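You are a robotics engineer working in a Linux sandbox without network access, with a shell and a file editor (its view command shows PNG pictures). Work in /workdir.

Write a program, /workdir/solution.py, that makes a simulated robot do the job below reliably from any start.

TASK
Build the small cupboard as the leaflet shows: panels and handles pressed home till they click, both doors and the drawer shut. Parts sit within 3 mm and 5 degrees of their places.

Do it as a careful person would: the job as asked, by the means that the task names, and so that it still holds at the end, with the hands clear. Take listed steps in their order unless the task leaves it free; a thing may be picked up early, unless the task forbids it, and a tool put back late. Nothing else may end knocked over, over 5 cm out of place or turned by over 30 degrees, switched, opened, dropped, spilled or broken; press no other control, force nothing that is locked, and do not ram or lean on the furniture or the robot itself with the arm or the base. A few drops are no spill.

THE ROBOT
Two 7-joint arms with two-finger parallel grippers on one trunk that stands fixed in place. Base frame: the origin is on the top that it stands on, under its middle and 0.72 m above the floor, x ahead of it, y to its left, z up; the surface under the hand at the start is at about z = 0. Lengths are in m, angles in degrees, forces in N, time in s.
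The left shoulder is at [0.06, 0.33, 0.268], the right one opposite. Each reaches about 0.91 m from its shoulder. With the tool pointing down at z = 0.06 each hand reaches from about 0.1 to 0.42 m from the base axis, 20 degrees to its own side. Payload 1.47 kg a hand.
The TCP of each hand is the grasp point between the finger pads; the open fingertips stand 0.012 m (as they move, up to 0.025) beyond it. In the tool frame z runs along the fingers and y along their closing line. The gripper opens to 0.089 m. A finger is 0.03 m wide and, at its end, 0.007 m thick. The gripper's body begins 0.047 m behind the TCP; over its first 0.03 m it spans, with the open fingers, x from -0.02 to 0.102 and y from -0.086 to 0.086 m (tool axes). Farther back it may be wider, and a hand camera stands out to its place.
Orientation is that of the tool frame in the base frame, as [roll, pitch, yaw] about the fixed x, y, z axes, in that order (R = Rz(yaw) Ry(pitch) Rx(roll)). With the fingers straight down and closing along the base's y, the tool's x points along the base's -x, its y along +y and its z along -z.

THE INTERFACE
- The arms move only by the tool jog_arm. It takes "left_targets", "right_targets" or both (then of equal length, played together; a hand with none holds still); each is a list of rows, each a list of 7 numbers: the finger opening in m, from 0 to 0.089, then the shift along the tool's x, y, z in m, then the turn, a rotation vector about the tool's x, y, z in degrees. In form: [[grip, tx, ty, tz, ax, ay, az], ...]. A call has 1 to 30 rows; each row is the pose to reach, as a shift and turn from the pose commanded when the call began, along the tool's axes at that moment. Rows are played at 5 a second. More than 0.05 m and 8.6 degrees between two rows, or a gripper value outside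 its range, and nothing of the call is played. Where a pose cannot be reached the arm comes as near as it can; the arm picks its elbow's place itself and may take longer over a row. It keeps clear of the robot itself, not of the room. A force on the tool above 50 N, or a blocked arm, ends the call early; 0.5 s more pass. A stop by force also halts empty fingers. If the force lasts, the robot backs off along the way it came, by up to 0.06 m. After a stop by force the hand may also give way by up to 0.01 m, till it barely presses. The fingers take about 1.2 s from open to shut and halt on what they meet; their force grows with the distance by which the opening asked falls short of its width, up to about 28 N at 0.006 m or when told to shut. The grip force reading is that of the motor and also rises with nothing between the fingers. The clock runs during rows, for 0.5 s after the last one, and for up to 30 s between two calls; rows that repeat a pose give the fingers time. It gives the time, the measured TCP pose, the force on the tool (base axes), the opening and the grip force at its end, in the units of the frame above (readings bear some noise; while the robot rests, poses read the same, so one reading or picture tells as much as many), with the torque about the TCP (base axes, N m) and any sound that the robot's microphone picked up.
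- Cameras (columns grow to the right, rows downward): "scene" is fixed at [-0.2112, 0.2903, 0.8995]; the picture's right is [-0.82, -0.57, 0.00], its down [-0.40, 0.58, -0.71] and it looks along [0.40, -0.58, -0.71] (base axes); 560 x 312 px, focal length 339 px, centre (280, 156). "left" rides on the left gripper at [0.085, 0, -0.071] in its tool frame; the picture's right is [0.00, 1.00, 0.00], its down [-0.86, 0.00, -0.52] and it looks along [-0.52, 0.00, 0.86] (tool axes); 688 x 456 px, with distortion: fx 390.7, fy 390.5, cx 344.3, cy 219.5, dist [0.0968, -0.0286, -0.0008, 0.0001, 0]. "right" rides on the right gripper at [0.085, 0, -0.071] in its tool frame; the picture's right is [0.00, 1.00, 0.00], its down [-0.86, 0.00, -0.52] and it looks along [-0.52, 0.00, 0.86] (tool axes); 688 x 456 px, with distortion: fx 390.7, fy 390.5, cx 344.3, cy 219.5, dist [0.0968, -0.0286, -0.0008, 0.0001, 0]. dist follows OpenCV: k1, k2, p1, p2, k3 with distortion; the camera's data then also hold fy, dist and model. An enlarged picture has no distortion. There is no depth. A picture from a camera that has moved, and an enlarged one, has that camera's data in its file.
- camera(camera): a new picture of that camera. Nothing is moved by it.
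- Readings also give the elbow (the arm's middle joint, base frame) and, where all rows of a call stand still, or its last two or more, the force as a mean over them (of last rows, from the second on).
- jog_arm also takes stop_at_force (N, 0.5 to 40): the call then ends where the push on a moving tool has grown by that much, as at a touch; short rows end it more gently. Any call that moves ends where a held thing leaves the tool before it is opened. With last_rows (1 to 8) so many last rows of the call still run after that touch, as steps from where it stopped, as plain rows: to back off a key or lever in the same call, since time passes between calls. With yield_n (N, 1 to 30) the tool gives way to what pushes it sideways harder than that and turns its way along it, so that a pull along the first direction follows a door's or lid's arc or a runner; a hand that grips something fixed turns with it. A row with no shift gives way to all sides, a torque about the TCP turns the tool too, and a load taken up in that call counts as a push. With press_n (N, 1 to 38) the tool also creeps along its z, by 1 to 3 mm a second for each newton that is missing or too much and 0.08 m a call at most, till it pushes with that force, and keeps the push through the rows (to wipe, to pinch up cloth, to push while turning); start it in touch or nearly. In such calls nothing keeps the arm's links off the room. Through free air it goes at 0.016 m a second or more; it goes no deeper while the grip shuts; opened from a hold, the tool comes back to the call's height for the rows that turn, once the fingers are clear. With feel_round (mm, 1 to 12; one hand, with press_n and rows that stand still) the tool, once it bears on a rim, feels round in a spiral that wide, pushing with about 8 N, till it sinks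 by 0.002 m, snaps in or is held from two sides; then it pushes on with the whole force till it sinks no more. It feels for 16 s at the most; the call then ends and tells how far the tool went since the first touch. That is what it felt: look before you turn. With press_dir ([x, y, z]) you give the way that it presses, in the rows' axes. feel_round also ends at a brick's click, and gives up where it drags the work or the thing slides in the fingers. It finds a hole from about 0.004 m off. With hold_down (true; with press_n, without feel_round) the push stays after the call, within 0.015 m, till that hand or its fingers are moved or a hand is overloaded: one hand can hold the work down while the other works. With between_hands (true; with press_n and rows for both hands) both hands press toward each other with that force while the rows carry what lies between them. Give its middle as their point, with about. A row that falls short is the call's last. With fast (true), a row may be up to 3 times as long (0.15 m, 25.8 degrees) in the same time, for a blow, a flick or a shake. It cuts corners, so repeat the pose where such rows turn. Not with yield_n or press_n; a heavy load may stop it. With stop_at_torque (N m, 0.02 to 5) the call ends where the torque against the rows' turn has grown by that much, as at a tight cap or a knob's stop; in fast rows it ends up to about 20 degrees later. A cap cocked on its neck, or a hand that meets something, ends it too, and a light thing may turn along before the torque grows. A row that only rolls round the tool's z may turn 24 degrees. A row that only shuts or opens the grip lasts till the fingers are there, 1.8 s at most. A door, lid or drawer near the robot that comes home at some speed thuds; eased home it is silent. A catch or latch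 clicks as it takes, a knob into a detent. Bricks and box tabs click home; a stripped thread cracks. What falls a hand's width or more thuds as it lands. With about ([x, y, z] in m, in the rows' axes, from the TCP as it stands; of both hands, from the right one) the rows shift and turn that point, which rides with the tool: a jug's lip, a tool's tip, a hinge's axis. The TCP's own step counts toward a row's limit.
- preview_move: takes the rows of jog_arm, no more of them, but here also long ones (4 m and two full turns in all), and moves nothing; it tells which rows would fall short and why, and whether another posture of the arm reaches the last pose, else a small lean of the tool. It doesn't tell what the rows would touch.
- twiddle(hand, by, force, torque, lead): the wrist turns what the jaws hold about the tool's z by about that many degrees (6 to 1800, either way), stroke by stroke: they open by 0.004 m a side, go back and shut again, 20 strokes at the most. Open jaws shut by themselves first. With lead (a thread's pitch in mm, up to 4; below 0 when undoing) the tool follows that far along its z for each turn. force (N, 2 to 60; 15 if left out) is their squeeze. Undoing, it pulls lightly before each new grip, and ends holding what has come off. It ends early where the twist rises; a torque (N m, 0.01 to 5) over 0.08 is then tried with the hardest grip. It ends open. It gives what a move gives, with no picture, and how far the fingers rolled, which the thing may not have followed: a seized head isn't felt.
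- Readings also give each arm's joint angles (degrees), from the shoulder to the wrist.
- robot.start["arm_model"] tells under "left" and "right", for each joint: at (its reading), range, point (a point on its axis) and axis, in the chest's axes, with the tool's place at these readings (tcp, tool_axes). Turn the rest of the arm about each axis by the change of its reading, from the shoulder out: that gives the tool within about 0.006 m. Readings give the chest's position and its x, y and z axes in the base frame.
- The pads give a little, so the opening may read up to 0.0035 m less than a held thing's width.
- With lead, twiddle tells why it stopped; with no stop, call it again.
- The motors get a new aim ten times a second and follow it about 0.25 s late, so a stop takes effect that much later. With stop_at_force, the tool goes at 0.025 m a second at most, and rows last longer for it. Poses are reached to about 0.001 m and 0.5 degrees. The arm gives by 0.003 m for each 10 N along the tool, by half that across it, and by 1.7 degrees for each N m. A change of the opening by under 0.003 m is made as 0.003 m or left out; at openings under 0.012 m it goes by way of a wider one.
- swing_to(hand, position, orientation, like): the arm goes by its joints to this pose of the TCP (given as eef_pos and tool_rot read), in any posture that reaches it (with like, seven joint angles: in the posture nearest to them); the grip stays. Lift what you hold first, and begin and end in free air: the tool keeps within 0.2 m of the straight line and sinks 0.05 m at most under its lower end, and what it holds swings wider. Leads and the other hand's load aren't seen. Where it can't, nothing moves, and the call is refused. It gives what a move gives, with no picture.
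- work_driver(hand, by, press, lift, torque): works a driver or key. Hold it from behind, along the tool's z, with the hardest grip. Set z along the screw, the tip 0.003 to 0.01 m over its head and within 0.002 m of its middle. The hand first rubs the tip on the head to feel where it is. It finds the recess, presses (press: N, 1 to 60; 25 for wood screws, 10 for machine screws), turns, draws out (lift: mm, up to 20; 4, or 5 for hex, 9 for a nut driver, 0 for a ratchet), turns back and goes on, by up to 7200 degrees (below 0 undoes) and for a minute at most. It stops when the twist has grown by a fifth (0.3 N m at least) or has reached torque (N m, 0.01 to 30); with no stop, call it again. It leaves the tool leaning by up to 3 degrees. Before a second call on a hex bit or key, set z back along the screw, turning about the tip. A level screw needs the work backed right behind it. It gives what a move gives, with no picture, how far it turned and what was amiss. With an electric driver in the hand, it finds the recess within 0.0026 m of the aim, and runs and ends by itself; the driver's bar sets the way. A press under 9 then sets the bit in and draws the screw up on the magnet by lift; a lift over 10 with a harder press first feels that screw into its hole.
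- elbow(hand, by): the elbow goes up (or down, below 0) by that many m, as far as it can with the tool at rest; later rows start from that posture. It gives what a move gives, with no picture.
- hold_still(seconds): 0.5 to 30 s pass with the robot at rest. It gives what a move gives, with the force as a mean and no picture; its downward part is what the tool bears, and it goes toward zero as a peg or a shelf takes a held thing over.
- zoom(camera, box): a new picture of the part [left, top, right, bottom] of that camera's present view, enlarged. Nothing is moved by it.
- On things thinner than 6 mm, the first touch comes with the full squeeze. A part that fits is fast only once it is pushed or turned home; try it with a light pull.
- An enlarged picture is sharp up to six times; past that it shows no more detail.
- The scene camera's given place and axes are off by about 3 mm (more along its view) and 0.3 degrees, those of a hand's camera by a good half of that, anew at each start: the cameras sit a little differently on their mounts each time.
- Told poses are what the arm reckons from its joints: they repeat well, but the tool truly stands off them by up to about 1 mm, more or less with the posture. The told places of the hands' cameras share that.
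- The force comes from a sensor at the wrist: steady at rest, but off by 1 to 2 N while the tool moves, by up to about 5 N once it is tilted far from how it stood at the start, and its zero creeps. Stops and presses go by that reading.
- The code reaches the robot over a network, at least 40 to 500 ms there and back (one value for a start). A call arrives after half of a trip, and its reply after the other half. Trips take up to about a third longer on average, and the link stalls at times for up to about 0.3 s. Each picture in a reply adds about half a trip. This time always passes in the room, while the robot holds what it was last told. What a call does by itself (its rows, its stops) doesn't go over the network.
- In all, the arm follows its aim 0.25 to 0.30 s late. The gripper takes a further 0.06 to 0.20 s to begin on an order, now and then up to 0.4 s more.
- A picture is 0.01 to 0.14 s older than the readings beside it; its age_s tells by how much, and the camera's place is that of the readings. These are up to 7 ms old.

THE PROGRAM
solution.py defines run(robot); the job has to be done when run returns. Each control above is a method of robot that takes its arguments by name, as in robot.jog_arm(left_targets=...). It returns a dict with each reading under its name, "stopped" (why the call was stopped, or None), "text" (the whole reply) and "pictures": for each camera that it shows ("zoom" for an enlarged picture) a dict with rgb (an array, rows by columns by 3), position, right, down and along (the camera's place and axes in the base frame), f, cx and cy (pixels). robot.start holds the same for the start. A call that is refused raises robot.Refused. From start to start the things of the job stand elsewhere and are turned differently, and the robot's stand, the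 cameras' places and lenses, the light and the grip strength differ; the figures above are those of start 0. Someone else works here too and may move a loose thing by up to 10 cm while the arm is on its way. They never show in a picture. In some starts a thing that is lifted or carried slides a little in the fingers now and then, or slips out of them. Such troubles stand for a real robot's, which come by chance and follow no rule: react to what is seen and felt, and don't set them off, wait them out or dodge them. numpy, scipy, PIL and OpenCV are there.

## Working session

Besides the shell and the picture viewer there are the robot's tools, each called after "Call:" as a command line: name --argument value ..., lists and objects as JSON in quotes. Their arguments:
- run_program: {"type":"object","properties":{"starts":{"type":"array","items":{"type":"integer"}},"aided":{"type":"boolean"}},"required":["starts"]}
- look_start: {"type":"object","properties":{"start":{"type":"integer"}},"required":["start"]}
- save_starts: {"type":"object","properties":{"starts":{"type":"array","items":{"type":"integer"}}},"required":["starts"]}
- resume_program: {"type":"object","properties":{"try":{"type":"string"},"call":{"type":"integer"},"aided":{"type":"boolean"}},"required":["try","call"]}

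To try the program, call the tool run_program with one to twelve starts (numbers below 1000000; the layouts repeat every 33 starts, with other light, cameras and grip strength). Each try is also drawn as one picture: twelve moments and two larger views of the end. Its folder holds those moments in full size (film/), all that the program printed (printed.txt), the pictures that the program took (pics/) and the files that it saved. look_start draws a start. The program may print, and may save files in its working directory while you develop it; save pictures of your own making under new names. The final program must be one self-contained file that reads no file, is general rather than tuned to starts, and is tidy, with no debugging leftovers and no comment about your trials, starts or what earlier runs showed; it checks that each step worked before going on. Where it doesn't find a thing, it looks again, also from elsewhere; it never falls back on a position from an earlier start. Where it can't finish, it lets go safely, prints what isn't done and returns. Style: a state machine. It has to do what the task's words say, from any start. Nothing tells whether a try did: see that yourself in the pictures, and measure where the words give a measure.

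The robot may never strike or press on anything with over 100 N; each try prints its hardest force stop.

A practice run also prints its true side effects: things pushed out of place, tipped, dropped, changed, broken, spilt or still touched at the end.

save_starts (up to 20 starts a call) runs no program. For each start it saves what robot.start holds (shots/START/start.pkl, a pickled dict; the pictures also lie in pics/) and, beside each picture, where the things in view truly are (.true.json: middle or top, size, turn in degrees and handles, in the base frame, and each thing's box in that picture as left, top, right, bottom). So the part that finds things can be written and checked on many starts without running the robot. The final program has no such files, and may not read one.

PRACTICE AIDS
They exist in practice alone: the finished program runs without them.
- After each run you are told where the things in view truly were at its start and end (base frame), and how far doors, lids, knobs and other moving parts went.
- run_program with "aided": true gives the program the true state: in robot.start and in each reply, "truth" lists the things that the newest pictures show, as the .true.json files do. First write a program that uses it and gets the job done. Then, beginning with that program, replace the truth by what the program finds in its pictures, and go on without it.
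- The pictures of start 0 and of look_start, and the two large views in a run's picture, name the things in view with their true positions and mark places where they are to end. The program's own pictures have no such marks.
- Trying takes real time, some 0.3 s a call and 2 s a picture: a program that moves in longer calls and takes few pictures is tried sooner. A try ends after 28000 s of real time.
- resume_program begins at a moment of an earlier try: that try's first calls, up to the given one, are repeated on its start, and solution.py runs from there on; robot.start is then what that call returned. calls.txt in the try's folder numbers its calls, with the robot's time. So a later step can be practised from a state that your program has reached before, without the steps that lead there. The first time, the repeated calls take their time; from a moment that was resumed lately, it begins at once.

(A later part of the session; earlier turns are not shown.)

Call:
run_program --starts '[40]' --aided true

```text
start 40: the program ran to its end; ended at 220 s after 144 calls; force stops 0; side effects: none; picture: runs/009_start40/film.png
truly, at the start (base frame, m): small cupboard plinth middle [0.279, 0.104, 0.014], turned 173.0 degrees; left small pink door middle [0.371, 0.396, 0.065], turned -97.0 degrees; right small pink door middle [0.357, 0.273, 0.065], turned -97.0 degrees; small drawer middle [0.586, -0.331, 0.027], turned 84.0 degrees; tall back panel middle [0.473, 0.322, 0.066], turned -97.0 degrees; tall side panel middle [0.426, 0.39, 0.066], turned 173.0 degrees; tall side panel middle [0.411, 0.266, 0.066], turned 173.0 degrees; door handle middle [0.467, -0.264, 0.009], turned -69.0 degrees; door handle middle [0.371, -0.429, 0.009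], turned -155.0 degrees; small cupboard shelf middle [0.174, -0.118, 0.015], turned 175.0 degrees; low back panel middle [0.309, 0.341, 0.044], turned -97.0 degrees; low side panel middle [0.262, 0.409, 0.044], turned 173.0 degrees; low side panel middle [0.247, 0.286, 0.044], turned 173.0 degrees; small cupboard top middle [0.392, -0.09, 0.016], turned -15.0 degrees; carrying handle middle [0.197, -0.338, 0.008], turned 115.0 degrees; packing insert middle [0.364, 0.334, 0.014], turned -97.0 degrees
truly, at the end (base frame, m): small cupboard plinth middle [0.278, 0.104, 0.014], turned 173.0 degrees; left small pink door middle [0.327, 0.151, 0.071], turned 173.0 degrees; right small pink door middle [0.241, 0.162, 0.071], turned 173.0 degrees; small drawer middle [0.586, -0.331, 0.027], turned 84.0 degrees; tall back panel middle [0.271, 0.052, 0.073], turned 173.0 degrees; tall side panel middle [0.196, 0.114, 0.072], turned 173.0 degrees; tall side panel middle [0.359, 0.093, 0.072], turned 173.0 degrees; door handle middle [0.467, -0.264, 0.009], turned -69.0 degrees; door handle middle [0.371, -0.429, 0.009], turned -155.0 degrees; small cupboard shelf middle [0.174, -0.118, 0.015], turned 175.0 degrees; low back panel middle [0.308, 0.341, 0.044], turned -97.0 degrees; low side panel middle [0.261, 0.409, 0.044], turned 173.0 degrees; low side panel middle [0.246, 0.286, 0.044], turned 173.0 degrees; small cupboard top middle [0.392, -0.09, 0.016], turned -15.0 degrees; carrying handle middle [0.197, -0.338, 0.008], turned 115.0 degrees; packing insert middle [0.362, 0.335, 0.014], turned -97.0 degrees
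0.26 0.2 ] 0.15
seat z 0.1099
  raw {'stop_at_force': 5} 175.5 [0.2419, 0.1616, 0.1149] [-180.0, 0.0, -7.6] F [-0.3, 0.6, 0.9] T [0.02, -0.04, -0.01] w 0.0099 stopped in row 4 (left hand): the force on the too 
  raw {'stop_at_force': 10} 176.9 [0.2421, 0.1616, 0.1149] [-180.0, 0.0, -7.6] F [0.0, 0.5, 0.5] T [-0.01, -0.03, -0.03] w 0.0099 stopped in row 3 (left hand): the force on the too 
  raw {'stop_at_force': 10} 178.3 [0.2414, 0.1614, 0.1141] [-179.8, -0.2, -7.6] F [0.1, 0.0, -0.6] T [0.05, 0.01, 0.01] w 0.0099 stopped in row 3 (left hand): the force on the too 
  raw {'stop_at_force': 10} 179.5 [0.2425, 0.1608, 0.1099] [-179.7, 0.0, -7.6] F [0.3, 0.9, 2.4] T [0.06, 0.12, 0.02] w 0.0099  
back 180.8 [0.2416, 0.1619, 0.1106] [-180.0, 0.0, -7.6] F [0.64, -0.34, -0.61] T [-0.01, -0.09, 0.0] w 0.0099  
open 182.6 [0.2416, 0.1619, 0.1106] [-180.0, 0.0, -7.6] F [0.11, -0.11, -0.06] T [0.0, -0.01, 0.0] w 0.0351  
look 276.4 103.3 0.0 yaw 172.67 tilt 0.00 q 0.50 
===== left small pink door
look 370.4 395.5 16.0 yaw -96.98 tilt 0.00 q 0.59 
   err [0.18 0.01 0.  ] 0.18
grip 198.2 [0.3702, 0.3955, 0.1039] [-179.9, 0.1, 82.9] F [0.07, -0.12, 0.24] T [0.02, 0.0, 0.0] w 0.0099  
[ 3.00e-02 -1.80e-01  8.79e+01]
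lift 199.9 [0.3703, 0.3955, 0.2445] [-179.9, 0.1, 83.0] F [0.2, -0.2, -0.5] T [0.03, 0.03, 0.0] w 0.0099  
moved 201.6 [0.3251, 0.1495, 0.2503] [-179.9, 0.1, -7.6] F [0.2, -0.3, -0.3] T [0.03, 0.01, -0.01] w 0.0099  
   err [0.74 0.02 0.2 ] 0.03
   err [-0.66  0.12  0.  ] 0.03
seat z 0.1099
  raw {'stop_at_force': 5} 208.6 [0.3265, 0.1505, 0.1098] [-180.0, 0.0, -7.3] F [0.4, 0.1, 1.0] T [0.04, 0.0, -0.01] w 0.0099 stopped in row 4 (left hand): the force on the too 
  raw {'stop_at_force': 10} 209.9 [0.3265, 0.1504, 0.1098] [-180.0, 0.0, -7.3] F [0.3, 0.4, 0.9] T [0.08, 0.02, 0.02] w 0.0099 stopped in row 3 (left hand): the force on the too 
  raw {'stop_at_force': 10} 211.3 [0.3265, 0.1504, 0.1098] [-180.0, 0.0, -7.3] F [0.2, 0.6, 1.0] T [0.08, -0.02, 0.01] w 0.0099 stopped in row 3 (left hand): the force on the too 
  raw {'stop_at_force': 10} 212.7 [0.3264, 0.1504, 0.1098] [-180.0, 0.0, -7.3] F [0.2, 0.2, 1.0] T [0.09, 0.07, 0.02] w 0.0099 stopped in row 3 (left hand): the force on the too 
back 213.9 [0.3259, 0.1505, 0.1117] [-180.0, -0.1, -7.3] F [0.8, 0.02, -0.65] T [0.02, -0.04, 0.01] w 0.0099  
open 215.6 [0.3259, 0.1505, 0.1116] [-180.0, -0.1, -7.3] F [0.0, -0.19, 0.0] T [0.03, -0.01, 0.0] w 0.0351  
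look 276.5 103.4 0.0 yaw 172.72 tilt 0.00 q 0.42
```

```bash
cd /workdir; ls; ls runs dev src
```

```text
dev
pics
runs
shots
solution.py
src
start0
dev:
dv.py
kin.py
kin0.py
lay0.png
lay1.png
lay2.png
layouts.py
m.png
meas1.py
meas2.py
mont.py
r_plinth.png
r_shelf.png
rect.py
sc0.png
sc1.png
sc2.png
showlog.py
stats.py
t1.py
t2.py
x1.py
x2.py
x3.py
x4.py
x5.py
x6.py
xlib.py
xparts.py

runs:
003_start1
004_start4
005_start7
006_start7
007_start7
008_start7
009_start40

src:
01_head.py
02_shapes.py
03_vision.py
```

```bash
cd /workdir; cat runs/009_start40/printed.txt | cut -c1-260
```

```text
look 278.7 103.0 0.0 yaw 172.70 tilt 0.00 q 0.89 [-0.43  0.2   2.84 -2.18  2.82  1.95]
  raw {'stop_at_force': 3} 24.6 [0.2791, 0.1028, 0.034] [-180.0, 0.0, 82.7] F [0.2, 0.0, 0.2] T [0.0, 0.03, 0.0] w 0.0889 stopped in row 5 (left hand): the force on the too 
  raw {'stop_at_force': 3} 29.3 [0.2787, 0.1029, 0.0429] [179.9, 0.1, 82.7] F [0.0, -0.4, 1.5] T [0.01, 0.0, 0.01] w 0.0601 stopped in row 4 (left hand): the force on the too 
  raw {'stop_at_force': 3} 33.8 [0.2783, 0.103, 0.0466] [-180.0, 0.0, 82.7] F [0.1, 0.0, 0.2] T [-0.01, 0.01, 0.0] w 0.0348 stopped in row 3 (left hand): the force on the too 
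  raw {'stop_at_force': 3} 38.2 [0.2782, 0.1028, 0.0474] [-180.0, 0.0, 82.7] F [-0.3, 0.1, 0.2] T [-0.02, -0.04, 0.0] w 0.02 stopped in row 3 (left hand): the force on the too 
  raw {'stop_at_force': 3} 42.6 [0.2785, 0.1035, 0.0462] [-180.0, 0.0, 82.7] F [-0.1, 0.1, 0.4] T [-0.03, -0.03, 0.0] w 0.0 stopped in row 3 (left hand): the force on the too 
===== tall back panel
look 473.1 321.0 16.0 yaw -96.81 tilt 0.00 q 0.68 
   err [-0.01  0.13  0.5 ] 0.22
grip 57.7 [0.4731, 0.3209, 0.1035] [-179.9, 0.2, 83.2] F [-0.05, -0.08, 0.07] T [0.01, -0.04, 0.0] w 0.0099  
[1.30e-01 3.00e-02 8.75e+01]
lift 59.3 [0.4726, 0.3212, 0.2446] [-179.9, 0.2, 83.2] F [-0.3, 0.0, -1.0] T [-0.01, -0.04, -0.01] w 0.0099  
moved 61.3 [0.2712, 0.0514, 0.2495] [-180.0, 0.0, -7.3] F [-0.1, 0.4, -1.2] T [-0.05, -0.02, 0.0] w 0.0099  
   err [0.52 0.04 0.3 ] 0.20
   err [-0.78  0.34 -0.3 ] 0.20
seat z 0.10949999999999999
  raw {'stop_at_force': 5} 68.1 [0.2716, 0.0513, 0.1109] [179.9, 0.1, -7.2] F [-0.2, 0.4, 0.8] T [-0.03, 0.06, -0.02] w 0.0099 stopped in row 4 (left hand): the force on the too 
  raw {'stop_at_force': 10} 69.6 [0.272, 0.0512, 0.1109] [179.9, 0.1, -7.2] F [0.0, 0.2, 1.0] T [-0.02, 0.05, -0.02] w 0.0099 stopped in row 3 (left hand): the force on the too 
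  raw {'stop_at_force': 10} 71.0 [0.272, 0.0512, 0.1109] [179.9, 0.1, -7.2] F [0.0, 0.2, 0.5] T [-0.03, 0.06, -0.01] w 0.0099 stopped in row 3 (left hand): the force on the too 
  raw {'stop_at_force': 10} 72.4 [0.272, 0.0512, 0.1109] [179.9, 0.1, -7.2] F [0.0, 0.5, 0.6] T [-0.08, 0.03, -0.03] w 0.0099 stopped in row 3 (left hand): the force on the too 
back 73.7 [0.2717, 0.0517, 0.1126] [180.0, 0.0, -7.1] F [-0.07, -0.01, -1.16] T [0.01, 0.0, -0.01] w 0.0099  
open 75.3 [0.2716, 0.0517, 0.1126] [180.0, 0.0, -7.1] F [-0.01, 0.03, -0.28] T [-0.01, -0.01, 0.0] w 0.0351  
look 278.5 103.2 0.0 yaw 172.74 tilt 0.00 q 0.94 
===== tall side panel
look 425.7 388.6 16.0 yaw -96.94 tilt 0.00 q 0.77 
   err [0.21 0.25 0.  ] 0.12
   err [ 0.21  0.25 -0.1 ] 0.15
grip 93.7 [0.4265, 0.3893, 0.104] [180.0, 0.1, 83.0] F [-0.08, 0.13, 0.05] T [-0.01, 0.02, 0.0] w 0.0099  
[-0.74  0.7  88.  ]
lift 95.4 [0.4262, 0.3893, 0.2443] [180.0, 0.1, 83.0] F [0.2, -0.1, -0.9] T [0.02, 0.03, -0.01] w 0.0099  
moved 97.6 [0.1967, 0.1143, 0.25] [179.9, 0.0, 82.6] F [0.1, 0.1, -0.6] T [-0.01, 0.01, -0.01] w 0.0099  
   err [-0.08 -0.47  0.1 ] 0.17
   err [-0.18  0.73  0.4 ] 0.17
seat z 0.10999999999999999
  raw {'stop_at_force': 5} 104.4 [0.1969, 0.1147, 0.11] [-180.0, 0.0, 82.5] F [-0.4, -0.1, -1.8] T [-0.03, 0.01, -0.04] w 0.0099 stopped in row 4 (left hand): the force on the too {'heard': 'snap'}
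  raw {'stop_at_force': 10} 105.9 [0.1977, 0.1136, 0.1099] [179.9, 0.1, 82.6] F [0.1, -0.4, -0.1] T [-0.04, 0.03, 0.0] w 0.0099 stopped in row 3 (left hand): the force on the too 
  raw {'stop_at_force': 10} 107.3 [0.1974, 0.114, 0.1099] [179.9, 0.1, 82.5] F [0.0, -0.4, 0.6] T [-0.02, 0.02, -0.01] w 0.0099 stopped in row 3 (left hand): the force on the too 
  raw {'stop_at_force': 10} 108.6 [0.1973, 0.1141, 0.1099] [179.9, 0.0, 82.5] F [-0.7, 0.1, 0.7] T [-0.03, 0.0, -0.01] w 0.0099 stopped in row 3 (left hand): the force on the too 
back 109.9 [0.1967, 0.1148, 0.1109] [-179.8, -0.1, 82.5] F [0.18, -0.19, -3.12] T [0.06, 0.13, -0.01] w 0.0099  
open 111.7 [0.1968, 0.1148, 0.1118] [-179.8, -0.1, 82.5] F [0.22, -0.01, -0.65] T [0.01, 0.02, -0.01] w 0.0348  
look 277.5 103.6 0.0 yaw 172.64 tilt 0.00 q 0.74 
===== tall side panel
look 411.0 265.7 16.0 yaw -96.87 tilt 0.00 q 0.77 
   err [-0.12  0.32  0.1 ] 0.22
   err [-0.02  0.22  0.  ] 0.22
grip 130.4 [0.411, 0.2655, 0.104] [-179.9, 0.1, 83.3] F [0.07, -0.13, 0.03] T [0.03, -0.01, -0.01] w 0.0099  
[2.2e-01 4.0e-02 8.8e+01]
lift 132.0 [0.4107, 0.2663, 0.2444] [-179.9, 0.1, 83.3] F [0.0, 0.1, -0.7] T [-0.01, -0.01, -0.01] w 0.0099  
moved 134.2 [0.359, 0.0943, 0.2503] [-179.9, -0.1, 82.6] F [0.1, 0.0, -0.7] T [0.0, 0.02, 0.0] w 0.0099  
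   err [-0.43 -0.22  0.2 ] 0.15
   err [ 0.97 -0.02  0.3 ] 0.15
seat z 0.10999999999999999
  raw {'stop_at_force': 5} 141.9 [0.3594, 0.0928, 0.1105] [180.0, 0.0, 82.6] F [-0.6, 0.5, -1.9] T [-0.06, -0.09, -0.02] w 0.0099 stopped in row 4 (left hand): the force on the too {'heard': 'snap'}
  raw {'stop_at_force': 10} 143.4 [0.3604, 0.0921, 0.1101] [180.0, 0.0, 82.5] F [0.3, 0.7, 0.1] T [-0.08, -0.02, -0.07] w 0.0099 stopped in row 3 (left hand): the force on the too 
  raw {'stop_at_force': 10} 144.9 [0.3603, 0.0922, 0.1101] [180.0, 0.0, 82.6] F [-0.3, 1.0, 0.7] T [-0.07, -0.03, -0.04] w 0.0099 stopped in row 3 (left hand): the force on the too 
  raw {'stop_at_force': 10} 146.3 [0.3602, 0.0923, 0.1101] [180.0, 0.0, 82.6] F [-0.6, 1.0, 0.5] T [-0.08, -0.08, -0.04] w 0.0099 stopped in row 3 (left hand): the force on the too 
back 147.5 [0.3588, 0.0925, 0.111] [179.9, -0.1, 82.6] F [0.31, 0.16, -3.01] T [-0.04, -0.18, -0.01] w 0.0099  
open 149.4 [0.3599, 0.0924, 0.1122] [179.9, -0.1, 82.6] F [-0.09, 0.18, -0.44] T [0.0, -0.01, 0.0] w 0.0348  
look 277.2 103.1 0.0 yaw 172.45 tilt 0.00 q 0.63 
===== right small pink door
look 355.7 272.4 16.0 yaw -96.90 tilt 0.00 q 0.57 
   err [0.19 0.18 0.1 ] 0.14
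grip 166.4 [0.3555, 0.2722, 0.1039] [-180.0, -0.1, 83.2] F [-0.04, -0.09, 0.06] T [0.02, -0.01, 0.0] w 0.0099  
[ 0.2  -0.16 87.9 ]
lift 168.0 [0.3556, 0.2722, 0.2441] [-180.0, -0.1, 83.2] F [0.1, -0.2, -0.7] T [0.03, 0.01, 0.0] w 0.0099  
moved 170.0 [0.2416, 0.1612, 0.2499] [-179.9, 0.0, -7.6] F [0.1, 0.0, -0.4] T [0.01, 0.0, -0.01] w 0.0099  
   err [0.17 0.26 0.3 ] 0.15
   err [0.07 0.26 0.2 ] 0.15
seat z 0.1099
  raw {'stop_at_force': 5} 175.5 [0.2419, 0.1616, 0.1149] [-180.0, 0.0, -7.6] F [-0.3, 0.6, 0.9] T [0.02, -0.04, -0.01] w 0.0099 stopped in row 4 (left hand): the force on the too 
  raw {'stop_at_force': 10} 176.9 [0.2421, 0.1616, 0.1149] [-180.0, 0.0, -7.6] F [0.0, 0.5, 0.5] T [-0.01, -0.03, -0.03] w 0.0099 stopped in row 3 (left hand): the force on the too 
  raw {'stop_at_force': 10} 178.3 [0.2414, 0.1614, 0.1141] [-179.8, -0.2, -7.6] F [0.1, 0.0, -0.6] T [0.05, 0.01, 0.01] w 0.0099 stopped in row 3 (left hand): the force on the too 
  raw {'stop_at_force': 10} 179.5 [0.2425, 0.1608, 0.1099] [-179.7, 0.0, -7.6] F [0.3, 0.9, 2.4] T [0.06, 0.12, 0.02] w 0.0099  
back 180.8 [0.2416, 0.1619, 0.1106] [-180.0, 0.0, -7.6] F [0.64, -0.34, -0.61] T [-0.01, -0.09, 0.0] w 0.0099  
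open 182.6 [0.2416, 0.1619, 0.1106] [-180.0, 0.0, -7.6] F [0.11, -0.11, -0.06] T [0.0, -0.01, 0.0] w 0.0351  
look 276.4 103.3 0.0 yaw 172.67 tilt 0.00 q 0.50 
===== left small pink door
look 370.4 395.5 16.0 yaw -96.98 tilt 0.00 q 0.59 
   err [0.18 0.01 0.  ] 0.18
grip 198.2 [0.3702, 0.3955, 0.1039] [-179.9, 0.1, 82.9] F [0.07, -0.12, 0.24] T [0.02, 0.0, 0.0] w 0.0099  
[ 3.00e-02 -1.80e-01  8.79e+01]
lift 199.9 [0.3703, 0.3955, 0.2445] [-179.9, 0.1, 83.0] F [0.2, -0.2, -0.5] T [0.03, 0.03, 0.0] w 0.0099  
moved 201.6 [0.3251, 0.1495, 0.2503] [-179.9, 0.1, -7.6] F [0.2, -0.3, -0.3] T [0.03, 0.01, -0.01] w 0.0099  
   err [0.74 0.02 0.2 ] 0.03
   err [-0.66  0.12  0.  ] 0.03
seat z 0.1099
  raw {'stop_at_force': 5} 208.6 [0.3265, 0.1505, 0.1098] [-180.0, 0.0, -7.3] F [0.4, 0.1, 1.0] T [0.04, 0.0, -0.01] w 0.0099 stopped in row 4 (left hand): the force on the too 
  raw {'stop_at_force': 10} 209.9 [0.3265, 0.1504, 0.1098] [-180.0, 0.0, -7.3] F [0.3, 0.4, 0.9] T [0.08, 0.02, 0.02] w 0.0099 stopped in row 3 (left hand): the force on the too 
  raw {'stop_at_force': 10} 211.3 [0.3265, 0.1504, 0.1098] [-180.0, 0.0, -7.3] F [0.2, 0.6, 1.0] T [0.08, -0.02, 0.01] w 0.0099 stopped in row 3 (left hand): the force on the too 
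  raw {'stop_at_force': 10} 212.7 [0.3264, 0.1504, 0.1098] [-180.0, 0.0, -7.3] F [0.2, 0.2, 1.0] T [0.09, 0.07, 0.02] w 0.0099 stopped in row 3 (left hand): the force on the too 
back 213.9 [0.3259, 0.1505, 0.1117] [-180.0, -0.1, -7.3] F [0.8, 0.02, -0.65] T [0.02, -0.04, 0.01] w 0.0099  
open 215.6 [0.3259, 0.1505, 0.1116] [-180.0, -0.1, -7.3] F [0.0, -0.19, 0.0] T [0.03, -0.01, 0.0] w 0.0351  
look 276.5 103.4 0.0 yaw 172.72 tilt 0.00 q 0.42 
```

```bash
cd /workdir; cat src/01_head.py src/02_shapes.py src/03_vision.py
```

```text
"""Builds the small cupboard in the order of its leaflet, with two arms and their hand cameras."""
from dataclasses import dataclass, field
from itertools import product

import cv2
import numpy as np
from scipy.optimize import least_squares
from scipy.spatial.transform import Rotation

MM = 1e-3
UP = np.array([0.0, 0.0, 1.0])


class Trouble(Exception):
    """A step did not work out."""


# ---------------------------------------------------------------- frames (4 x 4 matrices)

def frame(position=(0, 0, 0), rotation=None):
    T = np.eye(4)
    T[:3, 3] = position
    if rotation is not None:
        T[:3, :3] = rotation
    return T


def shift(x=0.0, y=0.0, z=0.0):
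    return frame((x, y, z))


def turn(axis, degrees):
    c, s = np.cos(np.radians(degrees)), np.sin(np.radians(degrees))
    i, j = {"x": (1, 2), "y": (2, 0), "z": (0, 1)}[axis]
    T = np.eye(4)
    T[i, i], T[i, j], T[j, i], T[j, j] = c, -s, s, c
    return T


def flat(x, y, yaw, z=0.0):
    return shift(x, y, z) @ turn("z", yaw)


def twist(v):
    """The frame of a shift and a rotation vector."""
    return frame(v[:3], cv2.Rodrigues(np.array(v[3:6], float))[0])


def inverse(T):
    return frame(-T[:3, :3].T @ T[:3, 3], T[:3, :3].T)


def apply(T, points):
    return np.asarray(points, float) @ T[:3, :3].T + T[:3, 3]


def rotation_vector(R):
    return Rotation.from_matrix(R[:3, :3]).as_rotvec()


def yaw_of(T):
    return np.degrees(np.arctan2(T[1, 0], T[0, 0]))


def tilt_of(T):
    return np.degrees(np.arccos(np.clip(T[2, 2], -1, 1)))


def gap(A, B):
    """Distance (m) and angle (degrees) between two frames."""
    cosine = (np.trace(A[:3, :3].T @ B[:3, :3]) - 1) / 2
    return np.linalg.norm(A[:3, 3] - B[:3, 3]), np.degrees(np.arccos(np.clip(cosine, -1, 1)))


def between(A, B, share):
    """The frame that lies this share of the way from A to B."""
    part = twist(np.r_[0, 0, 0, share * rotation_vector(inverse(A) @ B)])
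    return frame(A[:3, 3] + share * (B[:3, 3] - A[:3, 3]), (A @ part)[:3, :3])


def wrap(degrees):
    return (degrees + 180) % 360 - 180


def unit(v):
    return v / np.maximum(np.linalg.norm(v, axis=-1, keepdims=True), 1e-12)


# ---------------------------------------------------------------- shapes of the parts (given in mm)

def box(x, y, z, bevel=0.8):
    """A box by its three ranges; a single number stands for a range around zero."""
    ranges = [sorted(r) if np.ndim(r) else (-r, r) for r in (x, y, z)]
    return np.array(ranges, float).T * MM, bevel * MM


class Shape:
    """Boxes, round rods and rectangular holes, with points along their edges for fitting.

    An edge point has a place, a tangent, a radius and the normals of the two faces that meet
    there. It shows as an outline where one of these faces the camera and the other does not.
    """

    def __init__(self, colour, boxes=(), rods=(), holes=(), pitch=4.0):
        self.colour = colour
        self.boxes = np.array([b for b, _ in boxes]).reshape(-1, 2, 3)
        self.rods = [(np.array(a) * MM, np.array(b) * MM, r * MM) for a, b, r in rods]
        self.holes = np.array(holes, float).reshape(-1, 5) * MM
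        self.pitch = pitch * MM
        rows = [row for b in boxes for row in self._box_edges(*b)]
        rows += [row for rod in self.rods for row in self._rod_edges(*rod)]
        rows += [row for hole in self.holes for row in self._hole_edges(*hole)]
        (self.point, self.tangent, self.radius, self.face_a, self.face_b,
         self.kind) = map(np.array, zip(*rows))
        ends = [p + s * r for a, b, r in self.rods for p in (a, b) for s in (-1, 1)]
        extent = np.vstack([self.boxes.reshape(-1, 3), np.reshape(ends, (-1, 3))])
        self.bounds = np.array([extent.min(0), extent.max(0)])
        self.corners = corners_of(self.bounds)
        self.middle = self.bounds.mean(0)

    def _along(self, a, b, pitch=None):
        count = max(2, round(np.linalg.norm(b - a) / (pitch or self.pitch)))
        return [a + (b - a) * (k + 1) / (count + 1) for k in range(count)]

    def _box_edges(self, bounds, bevel):
        inner = bounds + [[bevel], [-bevel]]
        axes = np.eye(3)
        for k, i, j in product(range(3), (0, 1), (0, 1)):
            u, v = (k + 1) % 3, (k + 2) % 3
            a, b = inner[0].copy(), inner[1].copy()
            a[u] = b[u] = inner[i, u]
            a[v] = b[v] = inner[j, v]
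            for p in self._along(a, b):
                yield p, axes[k], bevel, axes[u] * (2 * i - 1), axes[v] * (2 * j - 1), "box"

    def _rod_edges(self, a, b, radius):
        for p, side in product(self._along(a, b), (-1, 1)):
            yield p, unit(b - a) * side, radius, UP, UP, "rod"

    def _hole_edges(self, x, y, z, half_x, half_y):
        ring = np.array([x, y, z]) + np.array([[1, 1, 0], [-1, 1, 0], [-1, -1, 0], [1, -1, 0]]) * [half_x, half_y, 0]
        for a, b in zip(ring, np.roll(ring, -1, 0)):
            for p in self._along(a, b, 2.5 * MM):
                yield p, unit(a - b), 0.0, UP, UP, "hole"


def corners_of(bounds):
    return np.array([[bounds[i, 0], bounds[j, 1], bounds[k, 2]] for i, j, k in product((0, 1), repeat=3)])


# ---------------------------------------------------------------- pictures and edge fitting

class View:
    """An enlarged picture with its camera. `mount` is the camera's error on its mount, shared by
    all pictures of that camera and changed in place by calibration."""

    def __init__(self, picture, mount):
        self.rgb = np.asarray(picture["rgb"])
        self.told = frame(picture["position"], np.array([picture[k] for k in ("right", "down", "along")]).T)
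        self.focal = picture["f"]
        self.centre = np.array([picture["cx"], picture["cy"]]) - 0.5
        self.size = np.array(self.rgb.shape[1::-1])
        self.mount = mount
        r, g, b = cv2.split(cv2.GaussianBlur(self.rgb.astype(np.float32), (0, 0), 0.8))
        self.light = (r + g + b) / 3
        self.green = (g - r) / (g + r + 8)
        self.blue = (b - g) / (b + g + 8)
        self.features = cv2.merge([0.3 * np.log(self.light + 8), self.green, self.blue])

    @property
    def pose(self):
        return self.told @ twist(self.mount)

    def project(self, points, pose=None):
        local = apply(inverse(self.pose if pose is None else pose), points)
        return self.centre + self.focal * local[..., :2] / np.maximum(local[..., 2:], 1e-3)

    def on_plane(self, pixels, height):
        """Where the rays through these pixels meet a level plane."""
        pose = self.pose
        rays = np.insert((np.asarray(pixels, float) - self.centre) / self.focal, 2, 1, axis=-1) @ pose[:3, :3].T
        return pose[:3, 3] + rays * (height - pose[2, 3]) / np.minimum(rays[..., 2:], -1e-3)

    def contains(self, pixels, margin=0):
        return np.all((pixels >= margin) & (pixels <= self.size - 1 - margin), axis=-1)

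    def sample(self, image, pixels):
        x, y = np.moveaxis(np.asarray(pixels, np.float32), -1, 0)
        return cv2.remap(image, x, y, cv2.INTER_LINEAR, borderMode=cv2.BORDER_REPLICATE)


def hidden(points, eye, solids, shrink=0.7 * MM):
    """Which points lie in or behind the boxes of these (shape, pose) pairs."""
    result = np.zeros(len(points), bool)
    for shape, pose in solids:
        start = apply(inverse(pose), points)[:, None]
        way = apply(inverse(pose), eye).reshape(-1, 1, 3) - start
        way = np.where(np.abs(way) < 1e-9, 1e-9, way)
        a, b = (shape.boxes[:, 0] + shrink - start) / way, (shape.boxes[:, 1] - shrink - start) / way
        near, far = np.minimum(a, b).max(2), np.maximum(a, b).min(2)
        result |= np.any((near < far) & (far > 0) & (near < 1), axis=1)
    return result


def outline(shape, pose, eye, others=()):
    """The edge points that show from `eye`: their indices, places and outward directions."""
    local_eye = apply(inverse(pose), eye)
    sight = unit(local_eye - shape.point)
    outward = unit(np.cross(shape.tangent, sight))
    facing_a, facing_b = np.sum(shape.face_a * sight, 1), np.sum(shape.face_b * sight, 1)
    is_box = shape.kind == "box"
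    outward[is_box & (np.sum(outward * (shape.face_a + shape.face_b), 1) < 0)] *= -1
    shows = np.where(is_box, facing_a * facing_b < 0, (shape.kind == "rod") | (facing_a > 0.2))
    shows &= np.abs(np.sum(shape.tangent * sight, 1)) < 0.97
    place = shape.point + outward * shape.radius[:, None]
    beside = place + outward * 1.2 * MM
    own = [(shape, np.eye(4))]
    shows &= ~hidden(place, local_eye, own)
    shows &= (shape.kind == "hole") | ~hidden(beside + sight, beside - sight, own, shrink=0)
    shows &= ~hidden(apply(pose, beside), eye, others)
    index = np.flatnonzero(shows)
    return index, place[index], outward[index]


def find_edges(view, shape, pose, reach, others):
    """Searches across the expected outline, `reach` to either side, for the true one.

    Gives the outline's points, the pixels found for them, the outline's normals in the picture
    (scaled to metres) and the number of points that were looked for.
    """
    eye = view.pose[:3, 3]
    index, place, outward = outline(shape, pose, eye, others)
    world = apply(pose, place)
    keep = view.contains(view.project(world), 4) & ((world - eye) @ view.pose[:3, 2] > 0.03)
    index, place, outward, world = index[keep], place[keep], outward[keep], world[keep]
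    if len(index) < 3:
        return place[:0], np.zeros((0, 2)), np.zeros((0, 2)), 0
    pixels = view.project(world)
    along = unit(view.project(apply(pose, place + shape.tangent[index] * 0.1 * MM)) - pixels)
    across = view.project(apply(pose, place + outward * 0.1 * MM)) - pixels
    across = unit(across - along * np.sum(across * along, 1, keepdims=True))
    scale = ((world - eye) @ view.pose[:3, 2]) / view.focal
    half = int(np.ceil(reach / np.median(scale))) + 5
    steps = np.arange(-half, half + 1.0)
    line = pixels[:, None] + across[:, None] * steps[:, None]
    profile = np.mean([view.sample(view.features, line + along[:, None] * t) for t in (-3, -1.5, 0, 1.5, 3)], 0)
    strength = np.linalg.norm(profile[:, 2:] - profile[:, :-2], axis=2)
    ours = np.roll(is_colour(shape.colour, profile[..., 1], profile[..., 2], loosely=True), 3, 1)[:, 1:-1]
    score = strength * np.where(ours, 1, 0.15) * np.exp(-0.5 * (steps[1:-1] * scale[:, None] / reach) ** 2)
    score[:, 1:-1] *= (strength[:, 1:-1] >= strength[:, 2:]) & (strength[:, 1:-1] >= strength[:, :-2])
    best = 3 + np.argmax(score[:, 3:-3], 1)
    rows = np.arange(len(best))
    before, peak, after = (strength[rows, best + k] for k in (-1, 0, 1))
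    offset = steps[best + 1] + 0.5 * (before - after) / np.minimum(before - 2 * peak + after, -1e-6)
    good = score[rows, best] > 0.02
    found = pixels + across * offset[:, None]
    return place[good], found[good], (across * scale[:, None])[good], len(index)


ON_TABLE = (1, 1, 0, 0, 0, 1)
FREE = (1, 1, 1, 1, 1, 1)


def fit(shape, pose, views, others=(), freedom=ON_TABLE, reaches=(4, 2, 1, 0.6), calibrate=False):
    """Moves a shape until its outline lies on the edges in the pictures.

    `freedom` tells how far it may plausibly shift along and turn about the base axes, 1 standing
    for 20 mm or 10 degrees; a frame as its seventh entry gives other axes. With `calibrate` the
    camera's mount is fitted as well. Gives the pose and the share of the outline that was found.
    """
    axes = frame(apply(pose, shape.middle), freedom[6][:3, :3] if len(freedom) > 6 else None)
    spread = np.array(freedom[:6]) * np.repeat([20 * MM, np.radians(10)], 3)
    loose = np.flatnonzero(spread)
    mount = views[0].mount
    mount_spread = np.repeat([1.5 * MM, np.radians(0.2)], 3)
    x = np.r_[np.zeros(len(loose)), mount / mount_spread if calibrate else []]

    def placed(x):
        v = np.zeros(6)
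        v[loose] = x[:len(loose)] * spread[loose]
        return axes @ twist(v) @ inverse(axes) @ pose

    def misses(x):
        T = placed(x)
        cameras = [v.told @ twist(x[-6:] * mount_spread) if calibrate else v.pose for v in views]
        return np.concatenate([np.sum((v.project(apply(T, place), camera) - found) * normal, 1)
                               for v, camera, (place, found, normal, _) in zip(views, cameras, edges)])

    def costs(x):
        m = misses(x) / tolerance
        return np.r_[np.sign(m) * np.sqrt(np.log1p(m * m)), 3 * x * min(1, 0.3 * MM / tolerance)]

    for reach in reaches:
        edges = [find_edges(v, shape, placed(x), reach * MM, others) for v in views]
        if sum(len(e[0]) for e in edges) < 8:
            return pose, 0.0
        tolerance = max(0.4 * reach, 0.25) * MM
        x = least_squares(costs, x, method="lm", max_nfev=25 * len(x), xtol=1e-5, ftol=1e-5).x
        if calibrate:
            mount[:] = x[-6:] * mount_spread
    return placed(x), np.sum(np.abs(misses(x)) < 0.6 * MM) / sum(e[3] for e in edges)


def is_colour(colour, green, blue, loosely=False):
    """Sorts pixels by how green they are against red and how blue against green."""
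    if colour == "yellow":
        return (blue < (-0.33 if loosely else -0.45)) & (green < 0)
    if colour == "pink":
        return (green < -0.12) & (blue > 0.03)
    return green > (0.0 if loosely else 0.05)
```

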